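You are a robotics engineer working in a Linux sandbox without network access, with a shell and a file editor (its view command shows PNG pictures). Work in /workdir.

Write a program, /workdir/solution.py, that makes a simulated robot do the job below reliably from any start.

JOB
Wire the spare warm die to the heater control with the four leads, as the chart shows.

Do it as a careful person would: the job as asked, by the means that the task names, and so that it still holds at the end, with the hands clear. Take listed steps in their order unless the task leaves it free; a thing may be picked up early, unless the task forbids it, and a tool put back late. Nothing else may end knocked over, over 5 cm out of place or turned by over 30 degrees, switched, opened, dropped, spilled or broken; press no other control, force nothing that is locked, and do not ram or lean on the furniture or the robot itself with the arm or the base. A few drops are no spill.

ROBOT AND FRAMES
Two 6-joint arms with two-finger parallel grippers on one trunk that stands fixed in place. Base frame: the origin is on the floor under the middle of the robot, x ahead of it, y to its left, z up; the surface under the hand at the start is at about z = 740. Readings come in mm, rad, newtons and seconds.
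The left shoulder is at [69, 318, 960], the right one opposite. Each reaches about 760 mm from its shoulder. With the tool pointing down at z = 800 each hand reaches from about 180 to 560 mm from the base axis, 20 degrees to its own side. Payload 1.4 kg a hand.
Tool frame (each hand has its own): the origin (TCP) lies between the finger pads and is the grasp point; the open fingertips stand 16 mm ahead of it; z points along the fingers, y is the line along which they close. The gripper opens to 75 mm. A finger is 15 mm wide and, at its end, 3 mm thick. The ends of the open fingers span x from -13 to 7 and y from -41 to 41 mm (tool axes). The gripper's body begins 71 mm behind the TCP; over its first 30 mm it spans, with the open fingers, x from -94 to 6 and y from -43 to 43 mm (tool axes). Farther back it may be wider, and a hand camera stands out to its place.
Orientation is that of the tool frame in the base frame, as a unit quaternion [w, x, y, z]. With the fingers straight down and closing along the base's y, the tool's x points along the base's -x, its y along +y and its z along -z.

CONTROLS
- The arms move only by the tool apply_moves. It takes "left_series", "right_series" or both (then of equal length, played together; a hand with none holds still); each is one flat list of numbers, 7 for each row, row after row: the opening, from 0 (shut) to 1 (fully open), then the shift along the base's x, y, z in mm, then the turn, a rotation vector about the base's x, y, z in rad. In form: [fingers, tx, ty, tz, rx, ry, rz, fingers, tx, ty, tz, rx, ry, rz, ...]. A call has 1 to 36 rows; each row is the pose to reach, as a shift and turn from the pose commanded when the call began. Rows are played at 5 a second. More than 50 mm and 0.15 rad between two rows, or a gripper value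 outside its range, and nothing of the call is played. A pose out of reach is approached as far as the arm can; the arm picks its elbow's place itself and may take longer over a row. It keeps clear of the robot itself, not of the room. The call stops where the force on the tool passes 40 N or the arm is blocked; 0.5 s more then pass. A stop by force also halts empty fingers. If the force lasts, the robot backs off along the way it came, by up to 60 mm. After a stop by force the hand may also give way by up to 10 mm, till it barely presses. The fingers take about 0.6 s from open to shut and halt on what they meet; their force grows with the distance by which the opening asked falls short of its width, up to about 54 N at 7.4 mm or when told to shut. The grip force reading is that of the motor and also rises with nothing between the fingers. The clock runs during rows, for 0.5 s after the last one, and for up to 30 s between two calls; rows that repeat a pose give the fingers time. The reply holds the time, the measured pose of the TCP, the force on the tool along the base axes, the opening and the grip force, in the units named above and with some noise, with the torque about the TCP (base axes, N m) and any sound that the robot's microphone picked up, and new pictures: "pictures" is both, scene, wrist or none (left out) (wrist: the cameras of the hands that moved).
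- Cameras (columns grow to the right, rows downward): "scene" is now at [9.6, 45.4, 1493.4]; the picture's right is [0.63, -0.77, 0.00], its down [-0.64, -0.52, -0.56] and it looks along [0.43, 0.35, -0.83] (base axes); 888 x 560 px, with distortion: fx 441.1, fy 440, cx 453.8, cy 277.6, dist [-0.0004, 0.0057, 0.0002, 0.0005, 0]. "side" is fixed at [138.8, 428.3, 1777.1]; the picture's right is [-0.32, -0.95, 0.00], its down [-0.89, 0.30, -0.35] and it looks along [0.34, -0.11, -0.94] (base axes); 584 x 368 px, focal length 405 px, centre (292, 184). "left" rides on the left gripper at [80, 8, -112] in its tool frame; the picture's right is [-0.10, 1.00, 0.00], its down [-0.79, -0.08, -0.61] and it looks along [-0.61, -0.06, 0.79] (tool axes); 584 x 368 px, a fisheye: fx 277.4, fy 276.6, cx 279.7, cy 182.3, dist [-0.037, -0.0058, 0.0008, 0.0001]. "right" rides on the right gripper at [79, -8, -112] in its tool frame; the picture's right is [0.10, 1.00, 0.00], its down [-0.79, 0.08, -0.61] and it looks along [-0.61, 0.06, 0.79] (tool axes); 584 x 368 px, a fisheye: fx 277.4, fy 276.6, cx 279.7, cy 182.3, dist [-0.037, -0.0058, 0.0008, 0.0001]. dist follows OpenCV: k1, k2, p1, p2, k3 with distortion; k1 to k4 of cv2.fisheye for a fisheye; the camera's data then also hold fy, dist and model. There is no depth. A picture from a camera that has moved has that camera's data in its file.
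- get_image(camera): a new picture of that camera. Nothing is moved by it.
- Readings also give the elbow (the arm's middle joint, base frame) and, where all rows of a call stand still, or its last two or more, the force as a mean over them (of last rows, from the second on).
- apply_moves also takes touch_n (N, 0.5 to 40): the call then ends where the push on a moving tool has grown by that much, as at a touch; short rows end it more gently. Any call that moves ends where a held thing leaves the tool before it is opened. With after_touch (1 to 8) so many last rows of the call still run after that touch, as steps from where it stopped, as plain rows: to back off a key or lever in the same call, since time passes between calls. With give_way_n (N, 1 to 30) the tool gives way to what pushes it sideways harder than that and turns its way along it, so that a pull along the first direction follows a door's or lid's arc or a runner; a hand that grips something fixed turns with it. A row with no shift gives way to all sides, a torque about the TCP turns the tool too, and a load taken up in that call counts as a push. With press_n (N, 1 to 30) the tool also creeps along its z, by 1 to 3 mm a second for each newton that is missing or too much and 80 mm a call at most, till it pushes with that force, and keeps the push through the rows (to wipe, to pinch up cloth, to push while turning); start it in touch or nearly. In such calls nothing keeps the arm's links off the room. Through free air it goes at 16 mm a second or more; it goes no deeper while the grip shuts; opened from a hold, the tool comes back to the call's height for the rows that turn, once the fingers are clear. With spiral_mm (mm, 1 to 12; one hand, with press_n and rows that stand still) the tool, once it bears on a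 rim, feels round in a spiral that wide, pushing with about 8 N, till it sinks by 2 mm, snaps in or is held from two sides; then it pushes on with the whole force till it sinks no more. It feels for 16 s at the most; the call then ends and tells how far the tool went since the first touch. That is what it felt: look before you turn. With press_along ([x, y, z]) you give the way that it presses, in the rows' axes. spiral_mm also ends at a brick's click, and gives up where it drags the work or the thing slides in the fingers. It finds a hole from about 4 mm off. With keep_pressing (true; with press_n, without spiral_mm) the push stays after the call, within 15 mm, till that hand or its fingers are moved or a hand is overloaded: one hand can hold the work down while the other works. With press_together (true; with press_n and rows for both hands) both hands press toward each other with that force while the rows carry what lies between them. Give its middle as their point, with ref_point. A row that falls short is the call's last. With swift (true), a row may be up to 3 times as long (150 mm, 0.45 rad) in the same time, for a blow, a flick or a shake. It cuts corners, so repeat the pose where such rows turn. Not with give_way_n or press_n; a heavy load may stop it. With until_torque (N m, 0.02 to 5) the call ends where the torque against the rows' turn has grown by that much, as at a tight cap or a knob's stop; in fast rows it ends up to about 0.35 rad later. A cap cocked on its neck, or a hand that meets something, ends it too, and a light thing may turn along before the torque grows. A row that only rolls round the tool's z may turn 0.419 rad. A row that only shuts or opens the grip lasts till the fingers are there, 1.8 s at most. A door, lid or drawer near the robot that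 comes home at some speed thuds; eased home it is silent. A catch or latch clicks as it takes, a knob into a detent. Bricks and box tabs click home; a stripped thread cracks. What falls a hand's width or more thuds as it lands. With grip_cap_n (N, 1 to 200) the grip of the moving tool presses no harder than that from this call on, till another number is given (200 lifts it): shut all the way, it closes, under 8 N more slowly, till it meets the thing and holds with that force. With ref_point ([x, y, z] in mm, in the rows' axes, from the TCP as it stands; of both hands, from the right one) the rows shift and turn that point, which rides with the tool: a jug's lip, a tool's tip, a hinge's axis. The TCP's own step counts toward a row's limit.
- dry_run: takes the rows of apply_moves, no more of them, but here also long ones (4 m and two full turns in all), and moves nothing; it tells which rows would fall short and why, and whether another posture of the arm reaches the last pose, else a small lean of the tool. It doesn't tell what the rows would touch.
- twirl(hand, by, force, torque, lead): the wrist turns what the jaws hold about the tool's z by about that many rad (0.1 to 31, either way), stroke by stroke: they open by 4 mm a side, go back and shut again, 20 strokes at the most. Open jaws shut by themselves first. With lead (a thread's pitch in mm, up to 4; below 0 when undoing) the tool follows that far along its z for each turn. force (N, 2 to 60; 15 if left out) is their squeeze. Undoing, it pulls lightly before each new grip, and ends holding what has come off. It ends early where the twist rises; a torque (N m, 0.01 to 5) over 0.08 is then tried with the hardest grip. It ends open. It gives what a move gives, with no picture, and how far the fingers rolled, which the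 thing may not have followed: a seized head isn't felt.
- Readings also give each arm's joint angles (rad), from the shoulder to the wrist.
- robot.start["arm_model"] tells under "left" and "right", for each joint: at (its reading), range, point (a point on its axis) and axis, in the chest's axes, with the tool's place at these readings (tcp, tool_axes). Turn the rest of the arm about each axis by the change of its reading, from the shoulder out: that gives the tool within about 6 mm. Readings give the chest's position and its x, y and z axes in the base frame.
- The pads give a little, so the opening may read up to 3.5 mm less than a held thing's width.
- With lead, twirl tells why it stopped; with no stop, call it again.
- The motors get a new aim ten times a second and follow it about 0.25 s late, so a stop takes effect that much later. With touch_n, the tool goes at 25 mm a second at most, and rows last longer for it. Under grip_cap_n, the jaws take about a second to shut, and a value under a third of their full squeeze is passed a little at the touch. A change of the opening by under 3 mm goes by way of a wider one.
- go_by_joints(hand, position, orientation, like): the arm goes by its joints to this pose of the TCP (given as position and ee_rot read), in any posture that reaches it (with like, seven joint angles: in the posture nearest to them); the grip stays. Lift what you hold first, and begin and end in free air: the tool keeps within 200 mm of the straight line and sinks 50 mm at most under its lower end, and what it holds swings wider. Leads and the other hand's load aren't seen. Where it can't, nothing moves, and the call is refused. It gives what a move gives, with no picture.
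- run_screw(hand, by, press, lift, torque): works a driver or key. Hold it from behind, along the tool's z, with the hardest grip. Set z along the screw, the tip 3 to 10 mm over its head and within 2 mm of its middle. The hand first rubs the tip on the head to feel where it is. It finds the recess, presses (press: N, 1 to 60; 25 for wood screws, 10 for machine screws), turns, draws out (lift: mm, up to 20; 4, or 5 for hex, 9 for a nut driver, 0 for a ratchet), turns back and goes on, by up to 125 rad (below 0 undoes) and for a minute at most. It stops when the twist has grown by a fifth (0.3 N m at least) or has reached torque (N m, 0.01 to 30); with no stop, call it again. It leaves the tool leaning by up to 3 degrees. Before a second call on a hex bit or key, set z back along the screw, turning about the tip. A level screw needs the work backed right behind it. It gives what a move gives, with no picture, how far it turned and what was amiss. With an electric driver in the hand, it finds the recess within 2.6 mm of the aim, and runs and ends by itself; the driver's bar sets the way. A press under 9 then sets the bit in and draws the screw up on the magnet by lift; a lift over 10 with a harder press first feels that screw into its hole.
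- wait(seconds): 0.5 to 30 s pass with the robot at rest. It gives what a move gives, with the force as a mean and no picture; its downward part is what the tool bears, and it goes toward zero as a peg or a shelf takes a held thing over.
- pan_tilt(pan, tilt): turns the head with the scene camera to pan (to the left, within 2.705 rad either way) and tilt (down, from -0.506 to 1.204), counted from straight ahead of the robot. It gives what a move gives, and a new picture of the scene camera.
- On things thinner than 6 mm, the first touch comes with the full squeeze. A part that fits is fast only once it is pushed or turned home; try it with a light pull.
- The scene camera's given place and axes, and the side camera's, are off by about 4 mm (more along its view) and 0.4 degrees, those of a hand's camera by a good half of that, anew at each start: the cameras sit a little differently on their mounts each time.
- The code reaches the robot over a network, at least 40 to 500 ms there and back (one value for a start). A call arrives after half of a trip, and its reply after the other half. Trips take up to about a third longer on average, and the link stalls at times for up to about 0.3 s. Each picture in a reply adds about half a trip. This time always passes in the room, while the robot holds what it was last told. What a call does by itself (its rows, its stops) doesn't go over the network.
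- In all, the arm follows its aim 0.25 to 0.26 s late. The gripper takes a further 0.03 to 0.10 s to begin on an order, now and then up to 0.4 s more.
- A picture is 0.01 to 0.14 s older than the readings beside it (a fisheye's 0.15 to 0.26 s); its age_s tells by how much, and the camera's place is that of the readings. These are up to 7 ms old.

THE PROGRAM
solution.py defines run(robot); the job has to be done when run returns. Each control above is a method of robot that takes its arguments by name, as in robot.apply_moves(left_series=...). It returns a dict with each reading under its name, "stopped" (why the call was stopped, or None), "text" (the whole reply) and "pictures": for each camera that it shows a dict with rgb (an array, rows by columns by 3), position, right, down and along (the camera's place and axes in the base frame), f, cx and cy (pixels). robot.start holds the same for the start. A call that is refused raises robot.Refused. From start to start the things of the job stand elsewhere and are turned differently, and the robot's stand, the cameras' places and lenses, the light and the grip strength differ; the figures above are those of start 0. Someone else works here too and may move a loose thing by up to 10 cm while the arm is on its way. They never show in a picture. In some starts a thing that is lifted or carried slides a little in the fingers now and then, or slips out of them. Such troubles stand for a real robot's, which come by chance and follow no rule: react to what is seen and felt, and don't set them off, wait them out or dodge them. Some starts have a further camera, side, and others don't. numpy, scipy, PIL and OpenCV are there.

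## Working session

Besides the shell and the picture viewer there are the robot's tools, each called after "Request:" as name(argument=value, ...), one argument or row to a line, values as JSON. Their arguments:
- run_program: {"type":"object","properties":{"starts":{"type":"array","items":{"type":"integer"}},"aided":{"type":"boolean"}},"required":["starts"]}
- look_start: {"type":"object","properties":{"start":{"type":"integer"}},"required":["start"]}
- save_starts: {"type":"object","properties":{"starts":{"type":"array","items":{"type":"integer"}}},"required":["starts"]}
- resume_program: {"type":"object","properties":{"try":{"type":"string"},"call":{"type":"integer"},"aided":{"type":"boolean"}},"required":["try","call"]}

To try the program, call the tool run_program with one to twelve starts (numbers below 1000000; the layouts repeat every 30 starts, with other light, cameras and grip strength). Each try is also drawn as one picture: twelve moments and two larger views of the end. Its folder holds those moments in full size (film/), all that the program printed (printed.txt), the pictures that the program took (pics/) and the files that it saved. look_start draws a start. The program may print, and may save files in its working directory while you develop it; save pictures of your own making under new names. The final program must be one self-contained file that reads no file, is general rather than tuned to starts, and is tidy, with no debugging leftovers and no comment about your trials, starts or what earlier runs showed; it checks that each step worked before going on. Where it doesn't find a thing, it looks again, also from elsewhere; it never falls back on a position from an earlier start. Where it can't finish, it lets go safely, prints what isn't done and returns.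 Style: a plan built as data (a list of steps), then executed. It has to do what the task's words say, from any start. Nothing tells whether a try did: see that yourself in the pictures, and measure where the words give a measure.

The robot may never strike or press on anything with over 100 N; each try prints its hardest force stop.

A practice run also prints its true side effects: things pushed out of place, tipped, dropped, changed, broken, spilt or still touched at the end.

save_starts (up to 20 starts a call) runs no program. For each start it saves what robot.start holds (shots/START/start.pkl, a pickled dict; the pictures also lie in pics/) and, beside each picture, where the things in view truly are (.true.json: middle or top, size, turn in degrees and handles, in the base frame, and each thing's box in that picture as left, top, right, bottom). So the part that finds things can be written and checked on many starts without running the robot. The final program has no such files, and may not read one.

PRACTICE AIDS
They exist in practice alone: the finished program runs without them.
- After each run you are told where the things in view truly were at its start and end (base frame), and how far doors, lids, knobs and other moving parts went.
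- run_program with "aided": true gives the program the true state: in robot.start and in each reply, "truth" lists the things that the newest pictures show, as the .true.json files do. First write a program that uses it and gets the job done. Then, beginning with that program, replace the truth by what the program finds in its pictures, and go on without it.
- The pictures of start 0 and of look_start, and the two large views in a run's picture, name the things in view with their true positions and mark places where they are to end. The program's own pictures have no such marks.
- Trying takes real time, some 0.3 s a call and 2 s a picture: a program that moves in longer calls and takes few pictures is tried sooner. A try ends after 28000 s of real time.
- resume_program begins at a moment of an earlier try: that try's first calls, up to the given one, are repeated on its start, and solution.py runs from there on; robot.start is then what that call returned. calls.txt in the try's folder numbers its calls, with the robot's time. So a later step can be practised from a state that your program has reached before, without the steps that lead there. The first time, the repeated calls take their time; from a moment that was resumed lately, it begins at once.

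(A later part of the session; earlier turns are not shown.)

```bash
cd /workdir && cat src/b_fronts.py src/c_plugs.py src/d_survey.py
```

```text
# ---------------------------------------------------------------- the box fronts

# Letters as strokes about their middle, at the size of the socket labels.
GLYPHS = {
    "H": [[(-5.3, -7.1), (-5.3, 7.1)], [(5.3, -7.1), (5.3, 7.1)], [(-5.3, 0.2), (5.3, 0.2)]],
    "T": [[(-6, 7), (6, 7)], [(0, 7), (0, -7.1)]],
    "1": [[(-4.6, 4.2), (0, 7.1), (0.4, -7.1)], [(-4.5, -7.1), (4.8, -7.1)]],
    "2": [[(-4.4, 4.5), (-3, 6.5), (-0.3, 7.2), (2.4, 6.3), (3.6, 3.9), (2.5, 1.2), (-3, -3.8), (-4.5, -6.9), (4.2, -6.9)]],
    "A": [[(-6.6, -7.1), (-0.8, 7.1), (0.6, 7.1), (6.4, -7.1)], [(-4.3, -2.9), (4.3, -2.9)]],
    "B": [[(-5.9, 0.3), (1.5, 0.3), (4.2, 1.4), (5.3, 3.9), (4.5, 6.1), (2, 7.1), (-5.9, 7.1), (-5.9, -7.2), (2, -7.2),
           (5, -6.1), (6.2, -3.3), (4.9, -0.8), (1.5, 0.3)]],
    "C": [[(6.1, 4.1), (4, 6.5), (0.5, 7.3), (-3.5, 6.1), (-5.7, 3.1), (-6.2, 0), (-5.7, -3.3), (-3.5, -6.4), (0.5, -7.5),
           (4, -6.7), (6.4, -4.2)]],
    "D": [[(-6, -7.2), (-6, 7.1), (0, 7.1), (3.8, 5.7), (5.9, 2.9), (6.4, 0), (5.8, -3.3), (3.6, -6.1), (0, -7.2), (-6, -7.2)]],
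}
LABEL_HEIGHT = SOCKET_HEIGHT + 22.95
FINE = 2  # pixels per mm in straightened pictures


def letters(text):
    """Each letter of a label with its place to the right of the label's middle."""
    return zip(text, (0,) if len(text) == 1 else (-6.85, 8.2 if text == "T1" else 9.0))


def grid(half_width, half_height, scale):
    """Offsets to the right and upward of the pixels of a patch."""
    nx, ny = round(half_width * scale), round(half_height * scale)
    return np.meshgrid(np.arange(-nx, nx + 1) / scale, np.arange(ny, -ny - 1, -1) / scale)


def ink(text, right, up):
    distance = np.full(right.shape, np.inf)
    for letter, offset in letters(text):
        for stroke in GLYPHS[letter]:
            for (ax, ay), (bx, by) in zip(stroke, stroke[1:]):
                dx, dy, px, py = bx - ax, by - ay, right - offset - ax, up - ay
                along = np.clip((px * dx + py * dy) / (dx * dx + dy * dy), 0, 1)
                distance = np.minimum(distance, np.hypot(px - along * dx, py - along * dy))
    return ramp(distance, 1.8, 1.2)


def front_marks():
    """The landmarks on the fronts: their places in the rig's frame and their looks."""
    marks = []

    def add(y, z, look):
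        marks.append((np.array([0, y, z]), blur(look.astype(np.float32), 0.7 * FINE)))

    for name, y in SOCKETS.items():
        on_die = len(name) == 1
        radius = np.hypot(*grid(*((12.5, 12.5) if on_die else (8, 8)), FINE))
        add(y, SOCKET_HEIGHT, ramp(radius, 3.5, 4) - (0.75 * ramp(radius, 10.2, 10.7) if on_die else 0))
        for letter, offset in letters(name):
            look = ink(letter, *grid(11 if on_die else 7.5, 10.5, FINE))
            add(y - offset, LABEL_HEIGHT, look if on_die else -look)
    right, up = grid(8, 9.5, FINE)
    for side, y in ((1, SOCKETS["T2"] + 29.8), (-1, SOCKETS["T2"] - 22.2)):
        add(y, SOCKET_HEIGHT + 43.4, -ramp(side * right, -0.25, 0.25) * ramp(np.abs(up), 7.25, 6.75))
    return marks


MARKS = front_marks()


def mark_scores(view, camera, rig, reach):
    """For each landmark, how well it matches at each shift within reach of its expected place."""
    scores = []
    for place, look in MARKS:
        right, up = grid(look.shape[1] // 2 / FINE + reach, look.shape[0] // 2 / FINE + reach, FINE)
        pixels = view.project(carry(rig, place - right[..., None] * Y + up[..., None] * Z), camera)
        scores.append(likeness(sample(view.grey, pixels), look, 1.5))
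    return scores


def peak(score):
    """The best value of a score map and its offset from the middle in pixels (right, up); None on the rim."""
    row, col = np.unravel_index(score.argmax(), score.shape)
    if row in (0, score.shape[0] - 1) or col in (0, score.shape[1] - 1):
        return 0.0, None
    fine = [(line[0] - line[2]) / (2 * (line[0] - 2 * line[1] + line[2]) - 1e-9)
            for line in (score[row, col - 1:col + 2], score[row - 1:row + 2, col])]
    return score[row, col], np.array([col + fine[0] - score.shape[1] // 2, score.shape[0] // 2 - row - fine[1]])


def match_fronts(view, rig, pivot, spread, reach):
    """The camera's pose fitted to the landmarks, and the matches (points, pixels); None if too few.

    The pose may differ from view.pose by a shift and a turn about pivot, of about spread (mm, rad).
    """
    about = pose(pivot)

    def camera_at(step):
        return about @ small_pose(step) @ inverse(about) @ view.pose

    camera = view.pose
    if reach > 5:
        best = 0
        for roll in (0, -3 * DEG, 3 * DEG):
            trial = camera_at(np.r_[0, 0, 0, rig[:3, 0] * roll])
            votes = sum(cv2.dilate(ramp(score, 0.55, 0.9), np.ones((9, 9))) for score in mark_scores(view, trial, rig, reach))
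            value, offset = peak(blur(votes, 3))
            if value > best:
                best, camera = value, shifted(trial, rig[:3, :3] @ (Y * offset[0] - Z * offset[1]) / FINE)
    start = np.r_[carry(camera @ inverse(view.pose), pivot) - pivot, turn_vector(camera @ inverse(view.pose))]
    for window, slack in ((5, 2.0), (4, 0.7), (2.5, 0.3)):
        points, pixels = [], []
        for (place, _), score in zip(MARKS, mark_scores(view, camera, rig, window)):
            value, offset = peak(score)
            if value > 0.72:
                points.append(carry(rig, place))
                pixels.append(view.project(carry(rig, place - (Y * offset[0] - Z * offset[1]) / FINE), camera))
        if len(points) < 4:
            return None
        points, pixels = np.array(points), np.array(pixels)
        start = robust_fit(lambda step: (view.project(points, camera_at(step)) - pixels).ravel() / slack, np.repeat(spread, 3), start)
        camera = camera_at(start)
    good = np.linalg.norm(view.project(points, camera) - pixels, axis=1) < 0.9
    return (camera, points[good], pixels[good]) if good.sum() >= 4 else None


# ---------------------------------------------------------------- plugs

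CORNERS = np.array(list(itertools.product((-1, 1), repeat=3))) * (BODY - ROUNDING)


def outline_edges(view, tint, plug, reach):
    """Points round the plug's outline: place in the plug, outward normal, pixel of the colour's edge."""
    corners = view.project(carry(plug, CORNERS))
    scale = view.focal[0] / np.linalg.norm(plug[:3, 3] - view.pose[:3, 3])
    hull = cv2.convexHull(corners.astype(np.float32), returnPoints=False).ravel()
    boot = view.project(carry(plug, np.outer(-BODY[0] - np.linspace(0, BOOT + 12, 12), X)))
    steps = np.arange(-reach - 2.5, reach + 2.51, 0.5)
    found = []
    for a, b in zip(hull, np.roll(hull, -1)):
        side = corners[b] - corners[a]
        length = np.linalg.norm(side)
        normal = np.array([side[1], -side[0]]) / max(length, 1e-6)
        normal *= np.sign(normal @ (corners[a] - corners.mean(axis=0)))
        count = int(length / 2)
        for share in (np.arange(count) + 0.5) / max(count, 1):
            rim = corners[a] + share * side + normal * ROUNDING * scale
            if np.linalg.norm(boot - rim, axis=1).min() < 4.2 * scale:
                continue
            line = sample(tint, (rim + steps[:, None] * normal)[None])[0]
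            inside, outside = line[:-10], line[10:]
            fall = (line[3:-7] - line[7:-3]) * (outside < 0.5 * inside) * (inside > 8)
            best = np.argmax(fall * np.exp(-0.5 * (steps[5:-5] / reach) ** 2))
            if fall[best] > 3:
                slope = np.maximum(-np.diff(line[best + 1:best + 10]), 0) ** 2
                edge = slope @ (steps[best + 1:best + 9] + 0.25) / slope.sum()
                found.append((CORNERS[a] + share * (CORNERS[b] - CORNERS[a]), normal, rim + edge * normal))
            else:
                found.append(None)
    seen = [item for item in found if item]
    return [np.array(column) for column in zip(*seen)], len(found)


def fit_plug(view, colour, guess, spread, reaches=(5, 3, 2, 1.5)):
    """The plug's pose fitted to its outline, and the share of the outline that agrees.

    spread tells how far guess may be off: along and about the plug's own axes.
    """
    tint, step, share = view.tint(colour), np.zeros(6), 0.0
    for reach in reaches:
        edges, total = outline_edges(view, tint, guess @ small_pose(step), reach)
        if not edges or len(edges[0]) < 6:
            return guess, 0.0
        places, normals, pixels = edges

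        def misses(change):
            points = carry(guess @ small_pose(change), places)
            rounding = ROUNDING * view.focal[0] / np.linalg.norm(points - view.pose[:3, 3], axis=1)
            return ((pixels - view.project(points)) * normals).sum(axis=1) - rounding

        step = robust_fit(lambda change: misses(change) / (0.35 * reach), spread, step)
        share = (np.abs(misses(step)) < 1.0).sum() / total
    return guess @ small_pose(step), share


# Points round a plug, seen from above, with their outward normals.
RIM = np.array([(x, y * 7, 0, 0, y, 0) for x in (-10, -5, 0, 5, 10) for y in (-1, 1)]
               + [(x * 14, y, 0, x, 0, 0) for x in (-1, 1) for y in (-4.5, -3.5, 3.5, 4.5)], float)
STUBS = np.array([[(-26 - run * np.cos(bend), run * np.sin(bend), -1 - run / 8) for run in (5, 10, 15, 20)]
                  for bend in np.linspace(-0.6, 0.6, 7)])


def search_plug(view, colour, centre, reach, yaws):
    """The best fitting pose of a level plug near centre, and its score (good from 0.7)."""
    paint = view.paint(colour)

    def best_of(centre, offsets, yaws):
        places = centre + np.array([(x, y, 0) for x in offsets for y in offsets])
        best = -np.inf, None
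        for yaw in yaws:
            def painted(points):
                return sample(paint, view.project(places[:, None] + points.reshape(-1, 3) @ turn(Z * yaw).T))

            sight = turn(Z * -yaw) @ (centre - view.pose[:3, 3])
            upward = np.outer(np.sign(RIM[:, 3:] @ sight), Z)
            inside = painted(RIM[:, :3] - 2.5 * RIM[:, 3:] + 4.5 * upward)
            outside = painted(RIM[:, :3] + 2.5 * RIM[:, 3:] + 8.5 * upward)
            behind, ahead = (painted(STUBS * (way, 1, 1)).reshape(len(places), len(STUBS), -1).mean(axis=2).max(axis=1) for way in (1, -1))
            scores = (inside - outside).mean(axis=1) + 0.3 * (behind - ahead)
            if scores.max() > best[0]:
                best = scores.max(), flat_pose(*places[scores.argmax()], yaw)
        return best

    _, plug = best_of(centre, np.arange(-reach, reach + 1, 2.5), yaws)
    score, plug = best_of(plug[:3, 3], np.arange(-3, 3.1, 1), yaw_of(plug) + np.arange(-12, 13, 3) * DEG)
    return plug, score


# ---------------------------------------------------------------- the view from above

def bench_map(view, image, height, centre, half_size, scale, yaw=0.0):
    """image straightened onto a level plane, up being along yaw; and the place of each pixel."""
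    right, up = grid(*half_size, scale)
    points = carry(flat_pose(*centre[:2], BENCH + height, yaw), np.stack([up, -right, 0 * up], axis=-1))
    return sample(image, view.project(points)), points


def top_looks(scale):
    """The looks of the two box tops: each with its middle in the rig's frame."""
    right, up = grid(BOX_SIZE[1] / 2 - 3, BOX_SIZE[0] / 2 - 3, scale)
    depth = up + BOX_SIZE[0] / 2
    for side, height in BOX_HEIGHTS.items():
        middle = side * BOX_MIDDLE
        look = sum(ink(name, right - middle + y, depth - 16) for name, y in SOCKETS.items() if side * y > 0)
        if side > 0:
            look = -look - (0.5 + 0.5 * np.cos(right * 2 * np.pi / 10.05)) * (np.abs(right) < 73) * (np.abs(depth - 61) < 22)
        else:
            look = look + 0.25 * (np.abs(right) < 60) * (depth > 32)
        yield np.array([BOX_SIZE[0] / 2, middle, height]), blur(look.astype(np.float32), 1.2 * scale)


def find_rig(view, near):
    """The rig's frame from the looks of the box tops, and how well they match."""
    scale, half = 0.5, np.array([350.0, 350.0])
    looks = list(top_looks(scale))

    def search(centre, half, yaws):
        best = 0.0, pose(centre)
        for yaw in yaws:
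            total = 0
            for (middle, look), weight in zip(looks, (0.6, 0.4)):
                margin = np.array(look.shape[::-1]) // 2 / scale
                image, _ = bench_map(view, view.grey, middle[2], centre + turn(Z * yaw) @ middle, half + margin, scale, yaw)
                total = total + weight * likeness(image, look, 8)
            value, offset = peak(total)
            if value > best[0] and offset is not None:
                best = value, flat_pose(*(centre + turn(Z * yaw) @ (X * offset[1] - Y * offset[0]) / scale)[:2], BENCH, yaw)
        return best

    value, rig = search(near, half, np.angle(spot(near)) + np.arange(-81, 82, 3) * DEG)
    value, rig = search(rig[:3, 3], half / 25, yaw_of(rig) + np.arange(-3, 3.1, 0.5) * DEG)
    return rig, value


def box_distance(points, boxes):
    """The distance of each point from the nearest of some boxes (low corner, high corner); negative inside."""
    boxes = np.asarray(boxes, float)
    beyond = np.maximum(boxes[:, 0] - points[..., None, :], points[..., None, :] - boxes[:, 1])
    return (np.linalg.norm(np.maximum(beyond, 0), axis=-1) + np.minimum(beyond.max(axis=-1), 0)).min(axis=-1)


def hidden(view, rig, points):
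    """Which points of the bench lie behind the boxes or the chart, as the camera sees it."""
    eye, points = carry(inverse(rig), view.pose[:3, 3]), carry(inverse(rig), points)
    covered = np.zeros(points.shape[:-1], bool)
    for box in np.array(RIG_BOXES[:3] + [CHART_BOX]):
        shares = (box[:, None, None] - eye) / (points - eye + 1e-9)
        covered |= shares.min(axis=0).max(axis=-1) < np.minimum(shares.max(axis=0).min(axis=-1), 1)
    return covered


def cable_points(paint, points, scale, spacing):
    """Places along the middle of the cable in a straightened map, and the cable's yaw at each."""
    smooth, radius = blur(paint, 1.5 * scale), round(9 * scale)
    free = np.pad(np.ones((len(paint) - 2 * radius, paint.shape[1] - 2 * radius), np.uint8), radius)
    rows, cols = np.nonzero(smooth > 0.3)
    disc = np.hypot(*grid(radius, radius, 1)) <= radius
    found = []
    for index in np.argsort(-smooth[rows, cols]):
        row, col = rows[index], cols[index]
        if free[row, col]:
            cv2.circle(free, (int(col), int(row)), round(spacing * scale), 0, -1)
            window = np.s_[row - radius:row + radius + 1, col - radius:col + radius + 1]
            near, weights = points[window][disc][:, :2], paint[window][disc] ** 2 + 1e-6
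            spreads, axes = np.linalg.eigh(np.cov(near.T, aweights=weights))
            if spreads[0] < 0.4 * spreads[1]:
                across = axes[:, 0] @ (np.average(near, axis=0, weights=weights) - points[row, col, :2])
                found.append((*(points[row, col, :2] + across * axes[:, 0]), np.arctan2(axes[1, 1], axes[0, 1])))
    return np.reshape(found, (-1, 3))


class Lead:
    """What a picture shows of a lead on the bench: its loose plugs, and (x, y, yaw) along its cable."""

    def __init__(self, view, colour, paint, points, scale, loose_ends):
        thick = blur(paint, 5 * scale)
        tops = np.argwhere((thick > 0.55) & (thick == cv2.dilate(thick, np.ones((round(30 * scale),) * 2))))
        found = [search_plug(view, colour, np.r_[points[row, col, :2], BENCH + BODY[2]], 7.5, np.arange(0, 360, 15) * DEG) for row, col in tops[:12]]
        self.plugs = []
        for plug, score in sorted(found, key=lambda item: -item[1]):
            if score > 0.65 and len(self.plugs) < loose_ends and all(np.linalg.norm(plug[:2, 3] - other[:2, 3]) > 20 for other in self.plugs):
                self.plugs.append(plug)
        self.cable = cable_points(paint, points, scale, 9)
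        for plug in self.plugs:
            self.cable = self.cable[np.linalg.norm(self.cable[:, :2] - plug[:2, 3], axis=1) > 24]
        self.spots = spot(self.cable)
        parts = [(self.spots, CABLE_RADIUS)]
        for plug in self.plugs:
            for first, last, radius in ((-BODY[0] - BOOT, -BODY[0], 4), (-8, 8, BODY[1]), (BODY[0], BODY[0] + PIN[colour] - 3, 3)):
                parts.append((spot(carry(plug, np.outer(np.linspace(first, last, 4), X))), radius))
        self.outline = np.concatenate([places for places, _ in parts])
        self.radii = np.concatenate([np.full(len(places), radius) for places, radius in parts])

    def trace(self, origin):
        """For each point of the cable, the places that lead from it to origin."""
        places = np.r_[self.spots, origin]
        hops = places[:, None] - places
        askew = np.abs(np.sin(np.angle(hops) - np.r_[self.cable[:, 2], 0]))
        askew[:, -1] = 0
        _, before = dijkstra(np.abs(hops) * (1 + np.abs(hops) / 15 + askew + askew.T) + 1e-6, indices=len(places) - 1, return_predecessors=True)
        paths = []
        for index in range(len(self.spots)):
            path = [index]
            while before[path[-1]] >= 0:
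                path.append(before[path[-1]])
            paths.append(places[path])
        return paths


def socket_pose(rig, socket, gap=0.0, roll=0.0):
    """The pose of a plug in line with a socket, its body this far from the front."""
    return rig @ pose((-gap - BODY[0], SOCKETS[socket], SOCKET_HEIGHT), turn(X * roll))


def find_gap(view, rig, socket, colour):
    """How far the body of a plug in this socket stands from the front; None if there is no such plug."""
    plug, score = search_plug(view, colour, socket_pose(rig, socket, 10)[:3, 3], 15, [yaw_of(rig)])
    ahead, aside, _ = carry(inverse(socket_pose(rig, socket)), plug[:3, 3])
    debug("gap", socket, round(-ahead, 1), round(aside, 1), round(score, 2))  #D
    return -ahead if score > 0.5 and abs(aside) < 7 and -ahead < PIN[colour] else None


def find_leads(view, rig, loose_ends):
    scale, leads = 0.5, {}
    area = carry(rig, (-40, 0, 0)), (585, 265), scale, yaw_of(rig)
    _, points = bench_map(view, view.grey, 4, *area)
    seen = ~hidden(view, rig, points)
    for colour in PIN:
        leads[colour] = Lead(view, colour, bench_map(view, view.paint(colour), 4, *area)[0] * seen, points, scale, loose_ends[colour])
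    return leads
```

```bash
cd /workdir && cat src/d_tchart.py src/e_kin.py; cat dev/tools.py dev/sum.py dev/maps.py dev/ed.py; ls runs; nproc
```

```text
# ---------------------------------------------------------------- the chart

BAR_LENGTH, ROW_PITCH, LABEL_OFFSET = 121.0, 32.0, 20.5  # in units in which its letters match the socket labels


def find_bar(view, colour):
    """The left and right end of this colour's bar on the chart, in pixels; None if there is none."""
    count, labels, stats, _ = cv2.connectedComponentsWithStats((view.paint(colour) > 0.4).astype(np.uint8))
    best = 0, None
    for label in np.flatnonzero((stats[:, cv2.CC_STAT_AREA] > 100) & (stats[:, cv2.CC_STAT_AREA] < 2500)):
        pixels = np.argwhere(labels == label)[:, ::-1].astype(float)
        spreads, axes = np.linalg.eigh(np.cov(pixels.T))
        width, length = np.sqrt(12 * spreads)
        if 8 < length / width < 35 and len(pixels) > 0.8 * width * length and length > best[0]:
            along = axes[:, 1] * np.sign(axes[0, 1])
            best = length, pixels.mean(axis=0) + np.outer(np.percentile((pixels - pixels.mean(axis=0)) @ along, (0.5, 99.5)), along)
    return best[1]


def read_chart(view):
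    """For each colour, its socket on the heater and on the die holder; None if the chart cannot be read."""
    bars = {colour: find_bar(view, colour) for colour in PIN}
    if any(ends is None for ends in bars.values()):
        return None
    colours = sorted(bars, key=lambda colour: bars[colour][:, 1].mean())
    places = np.array([(x, -row * ROW_PITCH) for row in range(len(colours)) for x in (0, BAR_LENGTH)])
    homography, _ = cv2.findHomography(places, np.vstack([bars[colour] for colour in colours]))
    right, up = grid(12, 13, FINE)

    def score(name, x, row):
        values = []
        for letter, offset in letters(name):
            patch = sample(view.grey, cv2.perspectiveTransform(np.dstack([right + x + 0.85 * offset, up - row * ROW_PITCH]), homography))
            values.append(likeness(patch, -blur(ink(letter, *grid(8, 9.5, FINE)).astype(np.float32), 0.7 * FINE)).max())
        return np.mean(values)

    columns = []
    for side, x in ((1, -LABEL_OFFSET), (-1, BAR_LENGTH + LABEL_OFFSET)):
        names = [name for name, y in SOCKETS.items() if side * y > 0]
        scores = [{name: score(name, x, row) for name in names} for row in range(len(colours))]
        ranked = sorted((sum(row[name] for row, name in zip(scores, order)), order) for order in itertools.permutations(names))
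        if ranked[-1][0] < 0.65 * len(names) or ranked[-1][0] - ranked[-2][0] < 0.12:
            return None
        columns.append(ranked[-1][1])
    return dict(zip(colours, zip(*columns)))


# ---------------------------------------------------------------- the arm's build

# Each link: the shift to its joint and that joint's axis. Then the shift to the TCP.
LINKS = [((0, 0, 0), Z), ((20, 0, 0), Y), ((0, 0, 264), Y), ((-60, 0, 245), Y), ((0, 0, 74), X), ((0, 0, 0), Z)]
TOOL_OFFSET = np.array([44.0, 0.0, 166.3])
HAND_MIDDLE = np.array([-35.0, 0.0, -100.0])
CAMERA_PLACE, CAMERA_AXIS = np.array([80.0, 0.0, -112.0]), np.array([-0.61, 0.0, 0.79])
FULL_OPENING = 75.0
JOINT_RANGES = np.array([(-2.55, 2.55), (-1.53, 2.05), (0.55, 3.05), (-1.53, 1.53), (-1.53, 1.53), (-2.05, 2.05)])
JOINT_STIFFNESS = np.array([80e3, 80e3, 80e3, 10e3, 10e3, 10e3])  # N mm per rad
JOINT_GIVE = np.array([0.75, 0.75, 0.9, 2.9, 2.9, 2.9]) * 1e-6  # rad per N mm that the readings do not show
HAND_WEIGHT = 20.0


def tool_pose(place, yaw, pitch, roll=0.0):
    """Fingers down, then leant to point along yaw by pitch, then rolled about that level direction."""
    return pose(place, turn(Z * yaw) @ turn(X * roll) @ turn(Y * (np.pi - pitch)))


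def chain(shoulder, joints):
    """The frames of the six joints and of the tool."""
    frames = [pose(shoulder)]
    for (shift, axis), angle in zip(LINKS, joints):
        frames.append(frames[-1] @ pose(shift, turn(axis * angle)))
    return frames[1:] + [frames[-1] @ pose(TOOL_OFFSET)]


def solve_joints(shoulder, tool):
    """The joint angles for a tool pose, with the elbow up; the arm is stretched if it falls short."""
    wrist = carry(tool, -TOOL_OFFSET) - shoulder
    azimuth = np.arctan2(wrist[1], wrist[0])
    axes = turn(Z * -azimuth) @ tool[:3, :3]
    lean = np.arctan2(axes[0, 2], axes[2, 2])
    out = np.hypot(wrist[0], wrist[1]) - LINKS[1][0][0] - LINKS[4][0][2] * np.sin(lean)
    up = wrist[2] - LINKS[4][0][2] * np.cos(lean)
    upper, (back, _, along) = LINKS[2][0][2], LINKS[3][0]
    fore = np.hypot(back, along)
    bend = np.arccos(np.clip((out * out + up * up - upper * upper - fore * fore) / (2 * upper * fore), -1, 1))
    lift = np.arctan2(out, up) - np.arctan2(fore * np.sin(bend), upper + fore * np.cos(bend))
    elbow = bend - np.arctan2(back, along)
    return np.array([azimuth, lift, elbow, wrap(lean - lift - elbow), -np.arcsin(np.clip(axes[1, 2], -1, 1)), np.arctan2(axes[1, 0], axes[1, 1])])


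def joint_room(joints):
    return min((joints - JOINT_RANGES[:, 0]).min(), (JOINT_RANGES[:, 1] - joints).min())


@functools.lru_cache(maxsize=None)
def hand_points(opening):
    """Points on the skin of fingers, gripper and hand camera, in the tool's frame."""
    points = []
    for z, front, thick in ((16, -4, 3), (4, -15, 7), (-8, -26, 11), (-20, -37, 15), (-33, -49, 20), (-47, -86, 25)):
        points += itertools.product(np.linspace(front, 6.5, 2 + int(-front / 30)), (-opening / 2 - thick, opening / 2 + thick), (z,))
    points += itertools.product(np.linspace(-94, 6, 4), (-43, 0, 43), (-71, -101))
    points += itertools.product((-84, -4), (-40, 40), (-140, -180, -220))
    points += itertools.product((70, 89, 108), (-23, 0, 23), (-103, -123, -143))
    return np.array(points, float)


import glob, json, pickle, sys, os
import numpy as np, cv2
np.set_printoptions(precision=2, suppress=True, linewidth=170)
def lib(*parts):
    fs=sorted(glob.glob('/workdir/src/*.py'))
    if parts: fs=[f for f in fs if os.path.basename(f)[0] in parts]
    src=''.join(open(f).read() for f in fs+['/workdir/dev/harness.py']); open('/workdir/tmp/sol_lib.py','w').write(src)
    sys.path.insert(0,'/workdir/tmp'); import sol_lib; return sol_lib
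def start(s): return pickle.load(open(f'/workdir/shots/{s}/start.pkl','rb'))
def truth_of(s):
    th={}
    for f in glob.glob(f'/workdir/shots/{s}/pics/*.true.json'):
        for t in json.load(open(f))['things']: th[(t['name'],tuple(t['centre']))]=t
    return list(th.values())
def true_plugs(S,things):
    """colour -> list of body poses (flat), from the truth"""
    out={}
    for c in S.PIN:
        lead=[t for t in things if t['name']==c+' lead']; out[c]=[]
        for t in things:
            if t['name']==c+' plug' and lead:
                p=np.array(t['centre']); e=np.array(lead[0]['corners']); e=e[np.argmin(np.linalg.norm(e-p,axis=1))]
                d=p-e; d[2]=0; d/=np.linalg.norm(d)+1e-9; p=p+d*(1 if S.PIN[c]==10 else -9)
                out[c].append(S.flat_pose(*p,np.arctan2(d[1],d[0])))
    return out
def draw_plug(S,im,view,plug,colour,k=1,off=(0,0),c=(0,255,255)):
    import itertools
    P=S.carry(plug,np.array(list(itertools.product((-1,1),repeat=3)))*S.BODY); uv=(view.project(P)-off+.5)*k-.5
    for i in range(8):
        for b in (1,2,4):
            if i&b==0: cv2.line(im,tuple((uv[i]*16).astype(int)),tuple((uv[i|b]*16).astype(int)),c,1,cv2.LINE_AA,4)
    uv=(view.project(S.carry(plug,[[14,0,0],[14+S.PIN[colour],0,0],[-14,0,0],[-26,0,0]]))-off+.5)*k-.5
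    for a in (0,2): cv2.line(im,tuple((uv[a]*16).astype(int)),tuple((uv[a+1]*16).astype(int)),(255,0,255),1,cv2.LINE_AA,4)
def crop_plug(S,view,plug,colour,r=40,k=4,more=()):
    u,v=view.project(plug[:3,3]).round().astype(int)
    im=cv2.getRectSubPix(view.rgb,(2*r+1,2*r+1),(float(u),float(v)))[:,:,::-1]; im=cv2.resize(im,None,fx=k,fy=k,interpolation=cv2.INTER_CUBIC)
    draw_plug(S,im,view,plug,colour,k,(u-r,v-r))
    for m in more: draw_plug(S,im,view,m,colour,k,(u-r,v-r),(255,255,255))
    return im[::-1,::-1].copy() if view.fisheye else im
def sheet(ims,cols,name='/workdir/tmp/a.png'):
    ims=list(ims)
    while len(ims)%cols: ims.append(ims[0]*0)
    cv2.imwrite(name,np.vstack([np.hstack(ims[i:i+cols]) for i in range(0,len(ims),cols)]))
def label(im,t,y=14): cv2.putText(im,t,(3,y),0,.45,(0,255,255),1,cv2.LINE_AA); return im
def entries(run):
    f=open(glob.glob(f'/workdir/runs/{run}/log.pkl')[0],'rb')
    while True:
        try: yield pickle.load(f)
        except EOFError: return
class Fake:
    def __init__(s,start): s.start=start
def plan_map(S,view,plan,moves=(),k=0.8,half=(470,215),cx=-105):
    """top-down picture in the rig's frame with what was found, and moves"""
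    im,_=S.bench_map(view,view.rgb,4,S.carry(plan.rig,(cx,0,0)),half,k,S.yaw_of(plan.rig)); im=im[:,:,::-1].copy()
    def px(z):
        l=(z-S.spot(plan.rig[:3,3]))*np.exp(-1j*S.yaw_of(plan.rig)); return int((half[0]-l.imag)*k),int((half[1]-l.real+cx)*k)
    C={'red':(0,0,255),'orange':(0,160,255),'green':(0,200,0),'blue':(255,80,0)}
    for c,L in plan.leads.items():
        for z in L.spots: cv2.circle(im,px(z),1,(0,0,0),-1)
        for p in L.plugs: cv2.arrowedLine(im,px(S.spot(p[:3,3])),px(S.spot(S.carry(p,(35,0,0)))),(255,255,255),1,cv2.LINE_AA,tipLength=.3)
    for g,t in moves:
        z=S.spot(g.target[:3,3]); cv2.circle(im,px(z),8,C[g.colour],2)
        if not isinstance(t,str):
            cv2.line(im,px(z),px(z-30*np.exp(1j*S.yaw_of(g.target))),(0,0,0),2); w=S.spot(t.target[:3,3])
            cv2.arrowedLine(im,px(z),px(w),C[g.colour],1,cv2.LINE_AA,tipLength=.05); cv2.line(im,px(w),px(w-30*np.exp(1j*S.yaw_of(t.target))),(0,0,0),2)
            e,h=t.expected; cv2.arrowedLine(im,px(e),px(e+35*np.exp(1j*h)),C[g.colour],3,cv2.LINE_AA,tipLength=.3)
    return im
WIRING={'red':('H1','C'),'orange':('H2','A'),'green':('T1','D'),'blue':('T2','B')}
"""sum.py run...: short digest of debug.txt"""
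import sys,re,glob
for pat in sys.argv[1:]:
  for d in sorted(glob.glob(f'/workdir/runs/{pat}*')):
    L=open(d+'/debug.txt').read().split('\n'); out=[]; last=None
    for i,l in enumerate(L):
        m=re.match(r'\[(\d+)\]\s*(.*)',l)
        if not m: 
            if l.strip(): out.append(l[:120])
            continue
        n,t=m.groups(); s=None
        if t.startswith('PLUG'): s='P '+t.split()[1][0]+'>'+re.search(r'-> (\w+)',t).group(1)
        elif t.startswith('CABLE'): s='C '+t.split()[1][0]
        elif t.startswith('MOVEPLUG'): s='M '+t.split()[1][0]
        elif 'heard' in t: s='*' if 'snap' in t else 'HEARD '+t[9:40]
        elif t.startswith('PRINT'): s='<<'+t[6:].replace('Setback: ','')+'>>'
        elif t.startswith('held') and not t.endswith('roll 0'): s='roll'+t.split()[-1]
        elif 'out of reach' in t: s='OOR'
        elif 'left the' in t: s='SLIP'
        elif t.startswith('tight'): s='tight%.0f'%float(t.split()[-1])
        elif t.startswith('route refused'): s='rr'
        elif 'stopped' in t and 'blocked' not in t: s='STOP '+t[10:70]
        elif t.startswith('refit') and float(t.split()[-1])>2.5: s='slid'+t.split()[-1]
        if s and s!=last: out.append(s if s in('*','rr') or s.startswith('roll') else f'{n}:{s}')
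        if s: last=s
    print(d.split('/')[-1],' '.join(out)[:1800]); print()
"""maps.py run from to [cols]: top-down maps of the surveys with the moves that followed"""
import sys,re; sys.path.insert(0,'/workdir/dev')
from tools import *
S=lib(); DEG=S.DEG
run,lo,hi=sys.argv[1],int(sys.argv[2]),int(sys.argv[3]); cols=int(sys.argv[4]) if len(sys.argv)>4 else 3
lines={}
for l in open(f'/workdir/runs/{run}/debug.txt'):
    m=re.match(r'\[(\d+)\]\s+(PLUG|CABLE|MOVEPLUG) (\w+) (.*)',l)
    if m: lines[int(m.group(1))]=m.groups()[1:]
ims=[]; k=0.62 if cols>2 else .85; half=(400,235); cx=int(os.environ.get("CX",-85)); half=(400,235) if cx==-85 else (400,270)
C={'red':(0,0,255),'orange':(0,160,255),'green':(0,200,0),'blue':(255,80,0)}
for n,tag,d in entries(run):
    if n>hi: break
    if tag=='pan_tilt': view=S.View(d[1]['pictures']['scene'])
    if tag=='survey' and n>=lo and (n in lines or '-a' in sys.argv):
        rig=d[0]; im,_=S.bench_map(view,view.rgb,4,S.carry(rig,(cx,0,0)),half,k,S.yaw_of(rig)); im=im[:,:,::-1].copy()
        px=lambda x,y:(int((half[0]-y)*k),int((half[1]-x+cx)*k))
        t=str(n)
        if n in lines:
            kind,c,rest=lines[n]; A=[np.array(a.split(),float) for a in re.findall(r'\[([-\d. ]+)\]',rest)]; t+=' '+kind+' '+c
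            def hand(a,col): cv2.circle(im,px(*a[:2]),6,col,2); cv2.line(im,px(*a[:2]),px(a[0]-35*np.cos(a[2]*DEG),a[1]-35*np.sin(a[2]*DEG)),(0,0,0),2)
            hand(A[0],C[c])
            if kind!='PLUG':
                hand(A[1],(255,255,255)); cv2.arrowedLine(im,px(*A[0][:2]),px(*A[1][:2]),(255,255,255),1,cv2.LINE_AA,tipLength=.05); e=A[2]
                cv2.arrowedLine(im,px(*e[:2]),px(e[0]+40*np.cos(e[2]*DEG),e[1]+40*np.sin(e[2]*DEG)),(255,0,255),2,cv2.LINE_AA,tipLength=.3)
        ims.append(label(im,t))
sheet(ims,cols)
def sub(p,a,b):
    p='/workdir/src/'+p; s=open(p).read(); assert s.count(a)==1,(p,s.count(a),a); open(p,'w').write(s.replace(a,b))
def between(p,a,b,new):
    p='/workdir/src/'+p; s=open(p).read(); i=s.index(a); j=s.index(b,i); open(p,'w').write(s[:i]+new+s[j:])
002_start1
004_start2
005_start13
006_start13
007_start13
008_start13
009_start13
010_start13
012_start15
012_start29
012_start5
013_start13
014_start13
015_start13
016_start13
017_start13
018_start13
018_start2
019_start13
019_start15
019_start19
019_start2
020_start15
021_start15
021_start19
022_start19
2
```

View /workdir/start0/pics/000_scene.png

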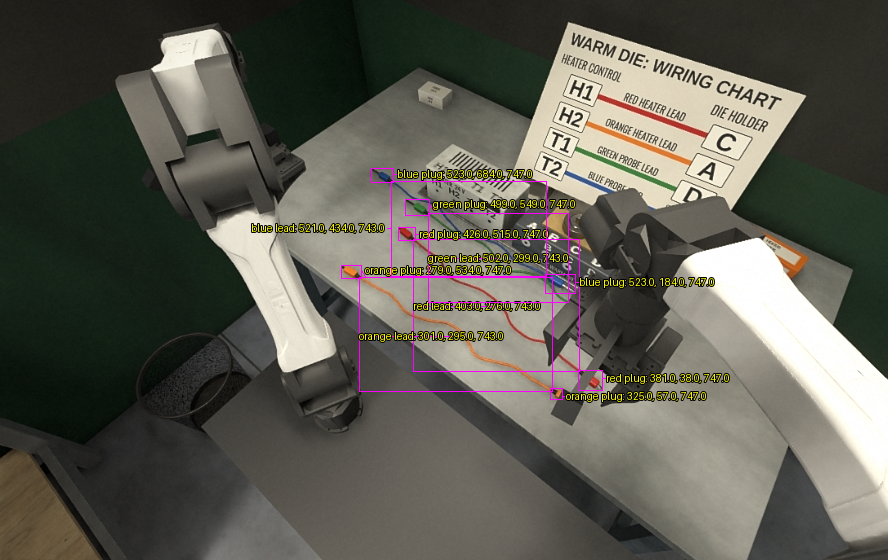

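```bash
cd /workdir && ls shots | tr '\n' ' '; ls tmp | tr '\n' ' '; python3 dev/sum.py 021 019_start13 019_start2; cat tmp/q7.py tmp/q8.py
```

```text
0 1 10 11 12 13 14 15 16 17 18 19 2 20 21 22 23 24 25 26 27 28 29 3 30 31 32 33 34 35 36 37 38 39 4 40 41 42 43 44 45 46 47 48 49 5 6 7 8 9 a.png b.png ba1.pkl ba1.py c1.py c2.py c3.py c4.py cam.py col.py f1.py fr.npy grid.py k1.py k2.py kin.py labels.pkl lay.py lst.py m0.png m1.png m1.py m2.png m2.py m3.png m3.py m4.png m4.py mont.py moves.pkl p1.py p2.py q1.py q2.py q3.py q4.py q5.py q6.py q7.py q8.py r1.py r2.py r3.py rect.py rect2.py rigs.pkl sight.pkl sol_lib.py t1.py 021_start15 5:tight-7 34:M g 34:tight-13 46:tight-19 50:P g>D 50:tight-28 * 81:tight-4 85:C g 85:tight-10 95:<<the arm did not get where it was sent>> 98:tight-1 102:<<the arm did not get where it was sent>> 103:C g 103:tight-16 115:tight-20 119:C g 119:tight2 133:tight-30 138:P g>T1 138:tight11 * 174:C r 174:tight-11 187:tight-18 rr 194:M r 199:OOR 206:tight-16 210:P r>C 210:tight-22 * 236:tight-8 240:C r 240:tight-11 256:C r 256:tight-8 266:<<the arm did not get where it was sent>> 269:tight-4 273:<<the arm did not get where it was sent>> 276:C r 276:tight-18 283:<<the red lead is not properly in the fingers>> 289:C r 289:tight-12 299:<<the arm did not get where it was sent>> 302:tight-1 308:C r 308:tight-6 324:C r 324:tight-11 336:tight12 342:P r>H1 342:tight-24 roll35 366:<<the hand's camera did not find the sockets>> 371:tight9 375:C r 375:tight-4 378:<<the red lead is not where it was>> 378:tight5 382:<<Could not plug in end 2 of the red lead: the red lead is not plugged in>> 382:P b>B 382:tight-28 * 411:tight-3 415:M b 418:OOR 421:<<the blue lead is not properly in the fingers>> 426:C b 439:tight-25 444:P b>T2 444:tight-20 * 476:tight12 480:P o>A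 480:tight-35 * 506:tight10 510:C o 510:tight-3 522:tight-4 rr 527:C o 527:tight-3 543:tight-11 546:tight-3 550:tight-11 553:tight-3 557:tight-12 560:tight-4 564:tight-12 567:tight-3 571:tight-11 574:tight-4 578:tight-12 581:tight-7 585:tight-11 588:tight-2 592:<<Could not plug in end 2 of the orange lead: the orange lead is not plugged in>> 592:C r 592:tight10 602:<<the red lead is not properly in the fingers>> 604:tight9 609:C r 609:tight2 623:tight-9 628:C r 628:tight-12 635:<<the red lead is not properly in the fingers>> 638:tight12 642:C r 642:tight8 653:<<the arm did not get where it was sent>> 655:tight-6 rr 659:<<the arm did 

021_start19 6:tight-12 33:C b 33:tight-12 45:tight6 51:P b>B 51:tight-28 * 79:tight-10 83:M b 96:tight-31 101:C b 101:tight-3 110:<<the arm did not get where it was sent>> 113:tight1 116:<<the arm did not get where it was sent>> 119:C b 119:tight-11 138:M b 138:tight-6 150:tight2 154:P b>T2 154:tight-15 163:slid9.2 163:<<the blue plug has slid in the fingers>> 168:tight-24 172:M b 172:tight-10 185:tight-12 189:C b 189:tight-2 201:tight-12 205:C b 205:tight-11 211:<<the blue lead is not where it was>> 211:tight-21 217:<<Could not plug in end 2 of the blue lead: the blue lead is not plugged in>> 217:C g 217:tight-49 230:tight-4 234:M g 234:tight-35 247:tight-23 rr 252:P g>D 252:tight-30 roll-15 * 285:tight-8 290:C g 290:tight-49 300:<<the arm did not get where it was sent>> 303:tight-0 rr 309:<<the arm did not get where it was sent>> 312:C g 312:tight-8 rr 330:C g 330:tight-12 342:tight-27 346:C g 346:tight-1 360:tight-22 365:P g>T1 365:tight-23 376:slid6.0 376:<<the green plug has slid in the fingers>> 381:tight-25 385:C g 385:tight-8 397:tight-19 401:C g 401:tight-28 413:tight13 417:C g 417:tight-19 429:tight-86 434:<<Could not plug in end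 2 of the green lead: the green lead is not plugged in>> 434:M r 434:tight-10 447:tight-15 rr 454:C r 454:tight-40 466:tight-23 rr 473:P r>H1 473:tight-20 * 501:P r>C 501:tight-48 roll-5 * 527:tight-3 531:P o>A 531:tight-32 * 558:tight-5 562:C o 562:tight-5 572:<<the arm did not get where it was sent>> 575:tight-3 rr 581:<<the arm did not get where it was sent>> 584:C o 584:tight3 597:tight-7 602:M o 602:tight3 618:M o 618:tight-5 632:tight-32 636:P o>H2 636:tight-23 * 661:tight11 665:C b 665:tight-17 677:tight5 681:C b 681:tight-23 685:<<the blue lead is not where it was>> 685:tight-10 690:C b 690:tight-12 704:tight-35 rr 711:C b 711:tight-10 723

019_start13 22:P g>T1 30:slid3.2 * 53:C g 68:P g>D 77:slid4.2 77:<<the green plug has slid in the fingers>> 84:P g>D * 119:P r>H1 * 146:P r>C * 202:P b>T2 * 235:P b>B * 268:P o>H2 * 294:P o>A 303:slid2.7 * 324:<<All four leads are plugged in as the chart shows.>>

019_start2 22:C g 68:P g>T1 76:slid8.4 76:<<the green plug has slid in the fingers>> 83:P g>T1 * 117:C g 133:<<there is no room for the hand at the green lead>> 135:C g 221:<<the green lead is not where it was>> 223:<<Could not plug in end 2 of the green lead: the green lead is not plugged in>> 223:P r>H1 * 249:P r>C * 278:P b>B * 312:P b>T2 * 342:P o>H2 * 368:P o>A 377:slid6.9 377:<<the orange plug has slid in the fingers>> 384:P o>A 392:slid2.9 * 412:C g 438:<<the green lead is not where it was>> 441:C g 444:<<the green lead is not where it was>> 447:C g 448:<<there is no room for the hand at the green lead>> 450:C g 478:M g 492:P g>D 499:slid2.9 * 527:<<All four leads are plugged in as the chart shows.>>

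import sys,re,pickle; sys.path.insert(0,'dev')
from tools import *
S=lib(); DEG=S.DEG
data=[]
for run,hi in (('018_start2',520),('019_start2',530),('019_start13',400),('021_start15',900),('021_start19',900),('017_start13',130)):
    lines={}; bad=set(); last=None
    for l in open(f'runs/{run}/debug.txt'):
        m=re.match(r'\[(\d+)\]\s+(PLUG|CABLE|MOVEPLUG) (\w+) (.*)',l)
        if m: last=int(m.group(1)); lines[last]=m.groups()[1:]
        if 'Setback' in l and last: bad.add(last)
    pend=None
    for n,tag,d in entries(run):
        if n>hi: break
        if tag=='pan_tilt': view=S.View(d[1]['pictures']['scene'])
        if tag=='survey' and (pend or n in lines and lines[n][0]!='PLUG'):
            rig,errors,seated=d[:3]; p=S.Planner(None,rig,WIRING); p.seated=seated
            p.leads=S.find_leads(view,rig,{c:2-len(seated&set(WIRING[c])) for c in WIRING})
            loc=lambda z:(z-S.spot(rig[:3,3]))*np.exp(-1j*S.yaw_of(rig))
            if pend:
                pend['after']=[(loc(S.spot(q[:3,3])),S.yaw_of(q)-S.yaw_of(rig)) for q in p.leads[pend['c']].plugs]; data.append(pend); pend=None
            if n in lines and lines[n][0]!='PLUG' and n not in bad:
                kind,c,rest=lines[n]; A=[np.array(a.split(),float) for a in re.findall(r'\[([-\d. ]+)\]',rest)]; L=float(re.search(r', (\d+)\) plugs',rest).group(1)); z=A[0][0]+1j*A[0][1]
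                if kind=='MOVEPLUG':
                    q=min(p.leads[c].plugs,key=lambda q:abs(loc(S.spot(q[:3,3]))-z)); path=loc(S.spot(S.carry(q,[0*S.X,S.X]))); seen=True
                else:
                    i=np.abs(loc(p.leads[c].spots)-z).argmin(); plug,paths=min(p.loose_ends(c),key=lambda e:abs(S.length_of(e[1][i])-L)); path=loc(paths[i]); seen=plug is not None
                pend=dict(run=run,n=n,c=c,kind=kind,path=path,to=A[1][0]+1j*A[1][1],turn=S.wrap((A[1][2]-A[0][2])*DEG),seen=seen,before=[loc(S.spot(q[:3,3])) for q in p.leads[c].plugs])
pickle.dump(data,open('tmp/moves.pkl','wb')); print(len(data))
import sys,re,pickle; sys.path.insert(0,'dev')
from tools import *
S=lib(); DEG=S.DEG; wrap=S.wrap
D=[d for d in pickle.load(open('tmp/moves.pkl','rb')) if d['seen'] and d['after'] and len(d['after'])>=len(d['before']) and not any(q[0].real>-5 and abs(q[0].imag)<240 for q in d['after']+[(d['path'][-1],)])]
def drag(path, places, turns, base, scale, back, lift):
    run = np.r_[0, np.cumsum(np.abs(np.diff(path)))]
    marks=np.linspace(0, run[-1], int(run[-1] / 25) + 2); nodes = np.interp(marks, run, path)
    links = np.diff(nodes)
    bends = np.r_[0, np.angle(links[1:] / links[:-1])]
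    points = np.tile(nodes[:, None], len(places))
    lims=np.minimum(base+((run[-1]-marks)/scale)**2*10,lift)*DEG
    for share in np.linspace(0, 1, 17)[1:]:
        points[0], heading = nodes[0] + share * (places - nodes[0]), np.angle(links[0]) + share * turns*back
        for k, (link, bend) in enumerate(zip(links, bends)):
            free = wrap(np.angle(points[k + 1] - points[k]) - heading); l=lims[k]
            heading = heading + np.clip(free, min(bend, 0) - l, max(bend, 0) + l)
            points[k + 1] = points[k] + abs(link) * np.exp(1j * heading)
    return points, heading
def errs(*a):
    out=[]
    for d in D:
        P,h=drag(d['path'],np.array([d['to']]),np.array([d['turn']]),*a); q=min(d['after'],key=lambda q:abs(q[0]-P[-1,0]))
        out.append((S.length_of(d['path']),abs(q[0]-P[-1,0]),abs(wrap(q[1]-h[0]))/DEG,abs(d['turn'])/DEG,abs(d['to']-d['path'][0])))
    return np.array(out)
for base in (2,8):
 for scale in (50,80,120):
  for back,cap in ((.85,30),(.85,60)):
    E=errs(base,scale,back,cap); print(base,scale,back,cap,*['| n%d %3.0fmm %3.0fdeg'%(m.sum(),np.minimum(E[m,1],150).mean(),E[m,2].mean()) for a,b in ((0,5),(5,70),(70,140),(140,999)) for m in [(E[:,0]>a)&(E[:,0]<=b)]])
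E=errs(2,80,.85,60); print(E[np.argsort(E[:,0])].round().astype(int).T[:,-24:])
```

```bash
cd /workdir && python3 dev/maps.py 021_start19 0 420 3
```

```text
(no output)
```

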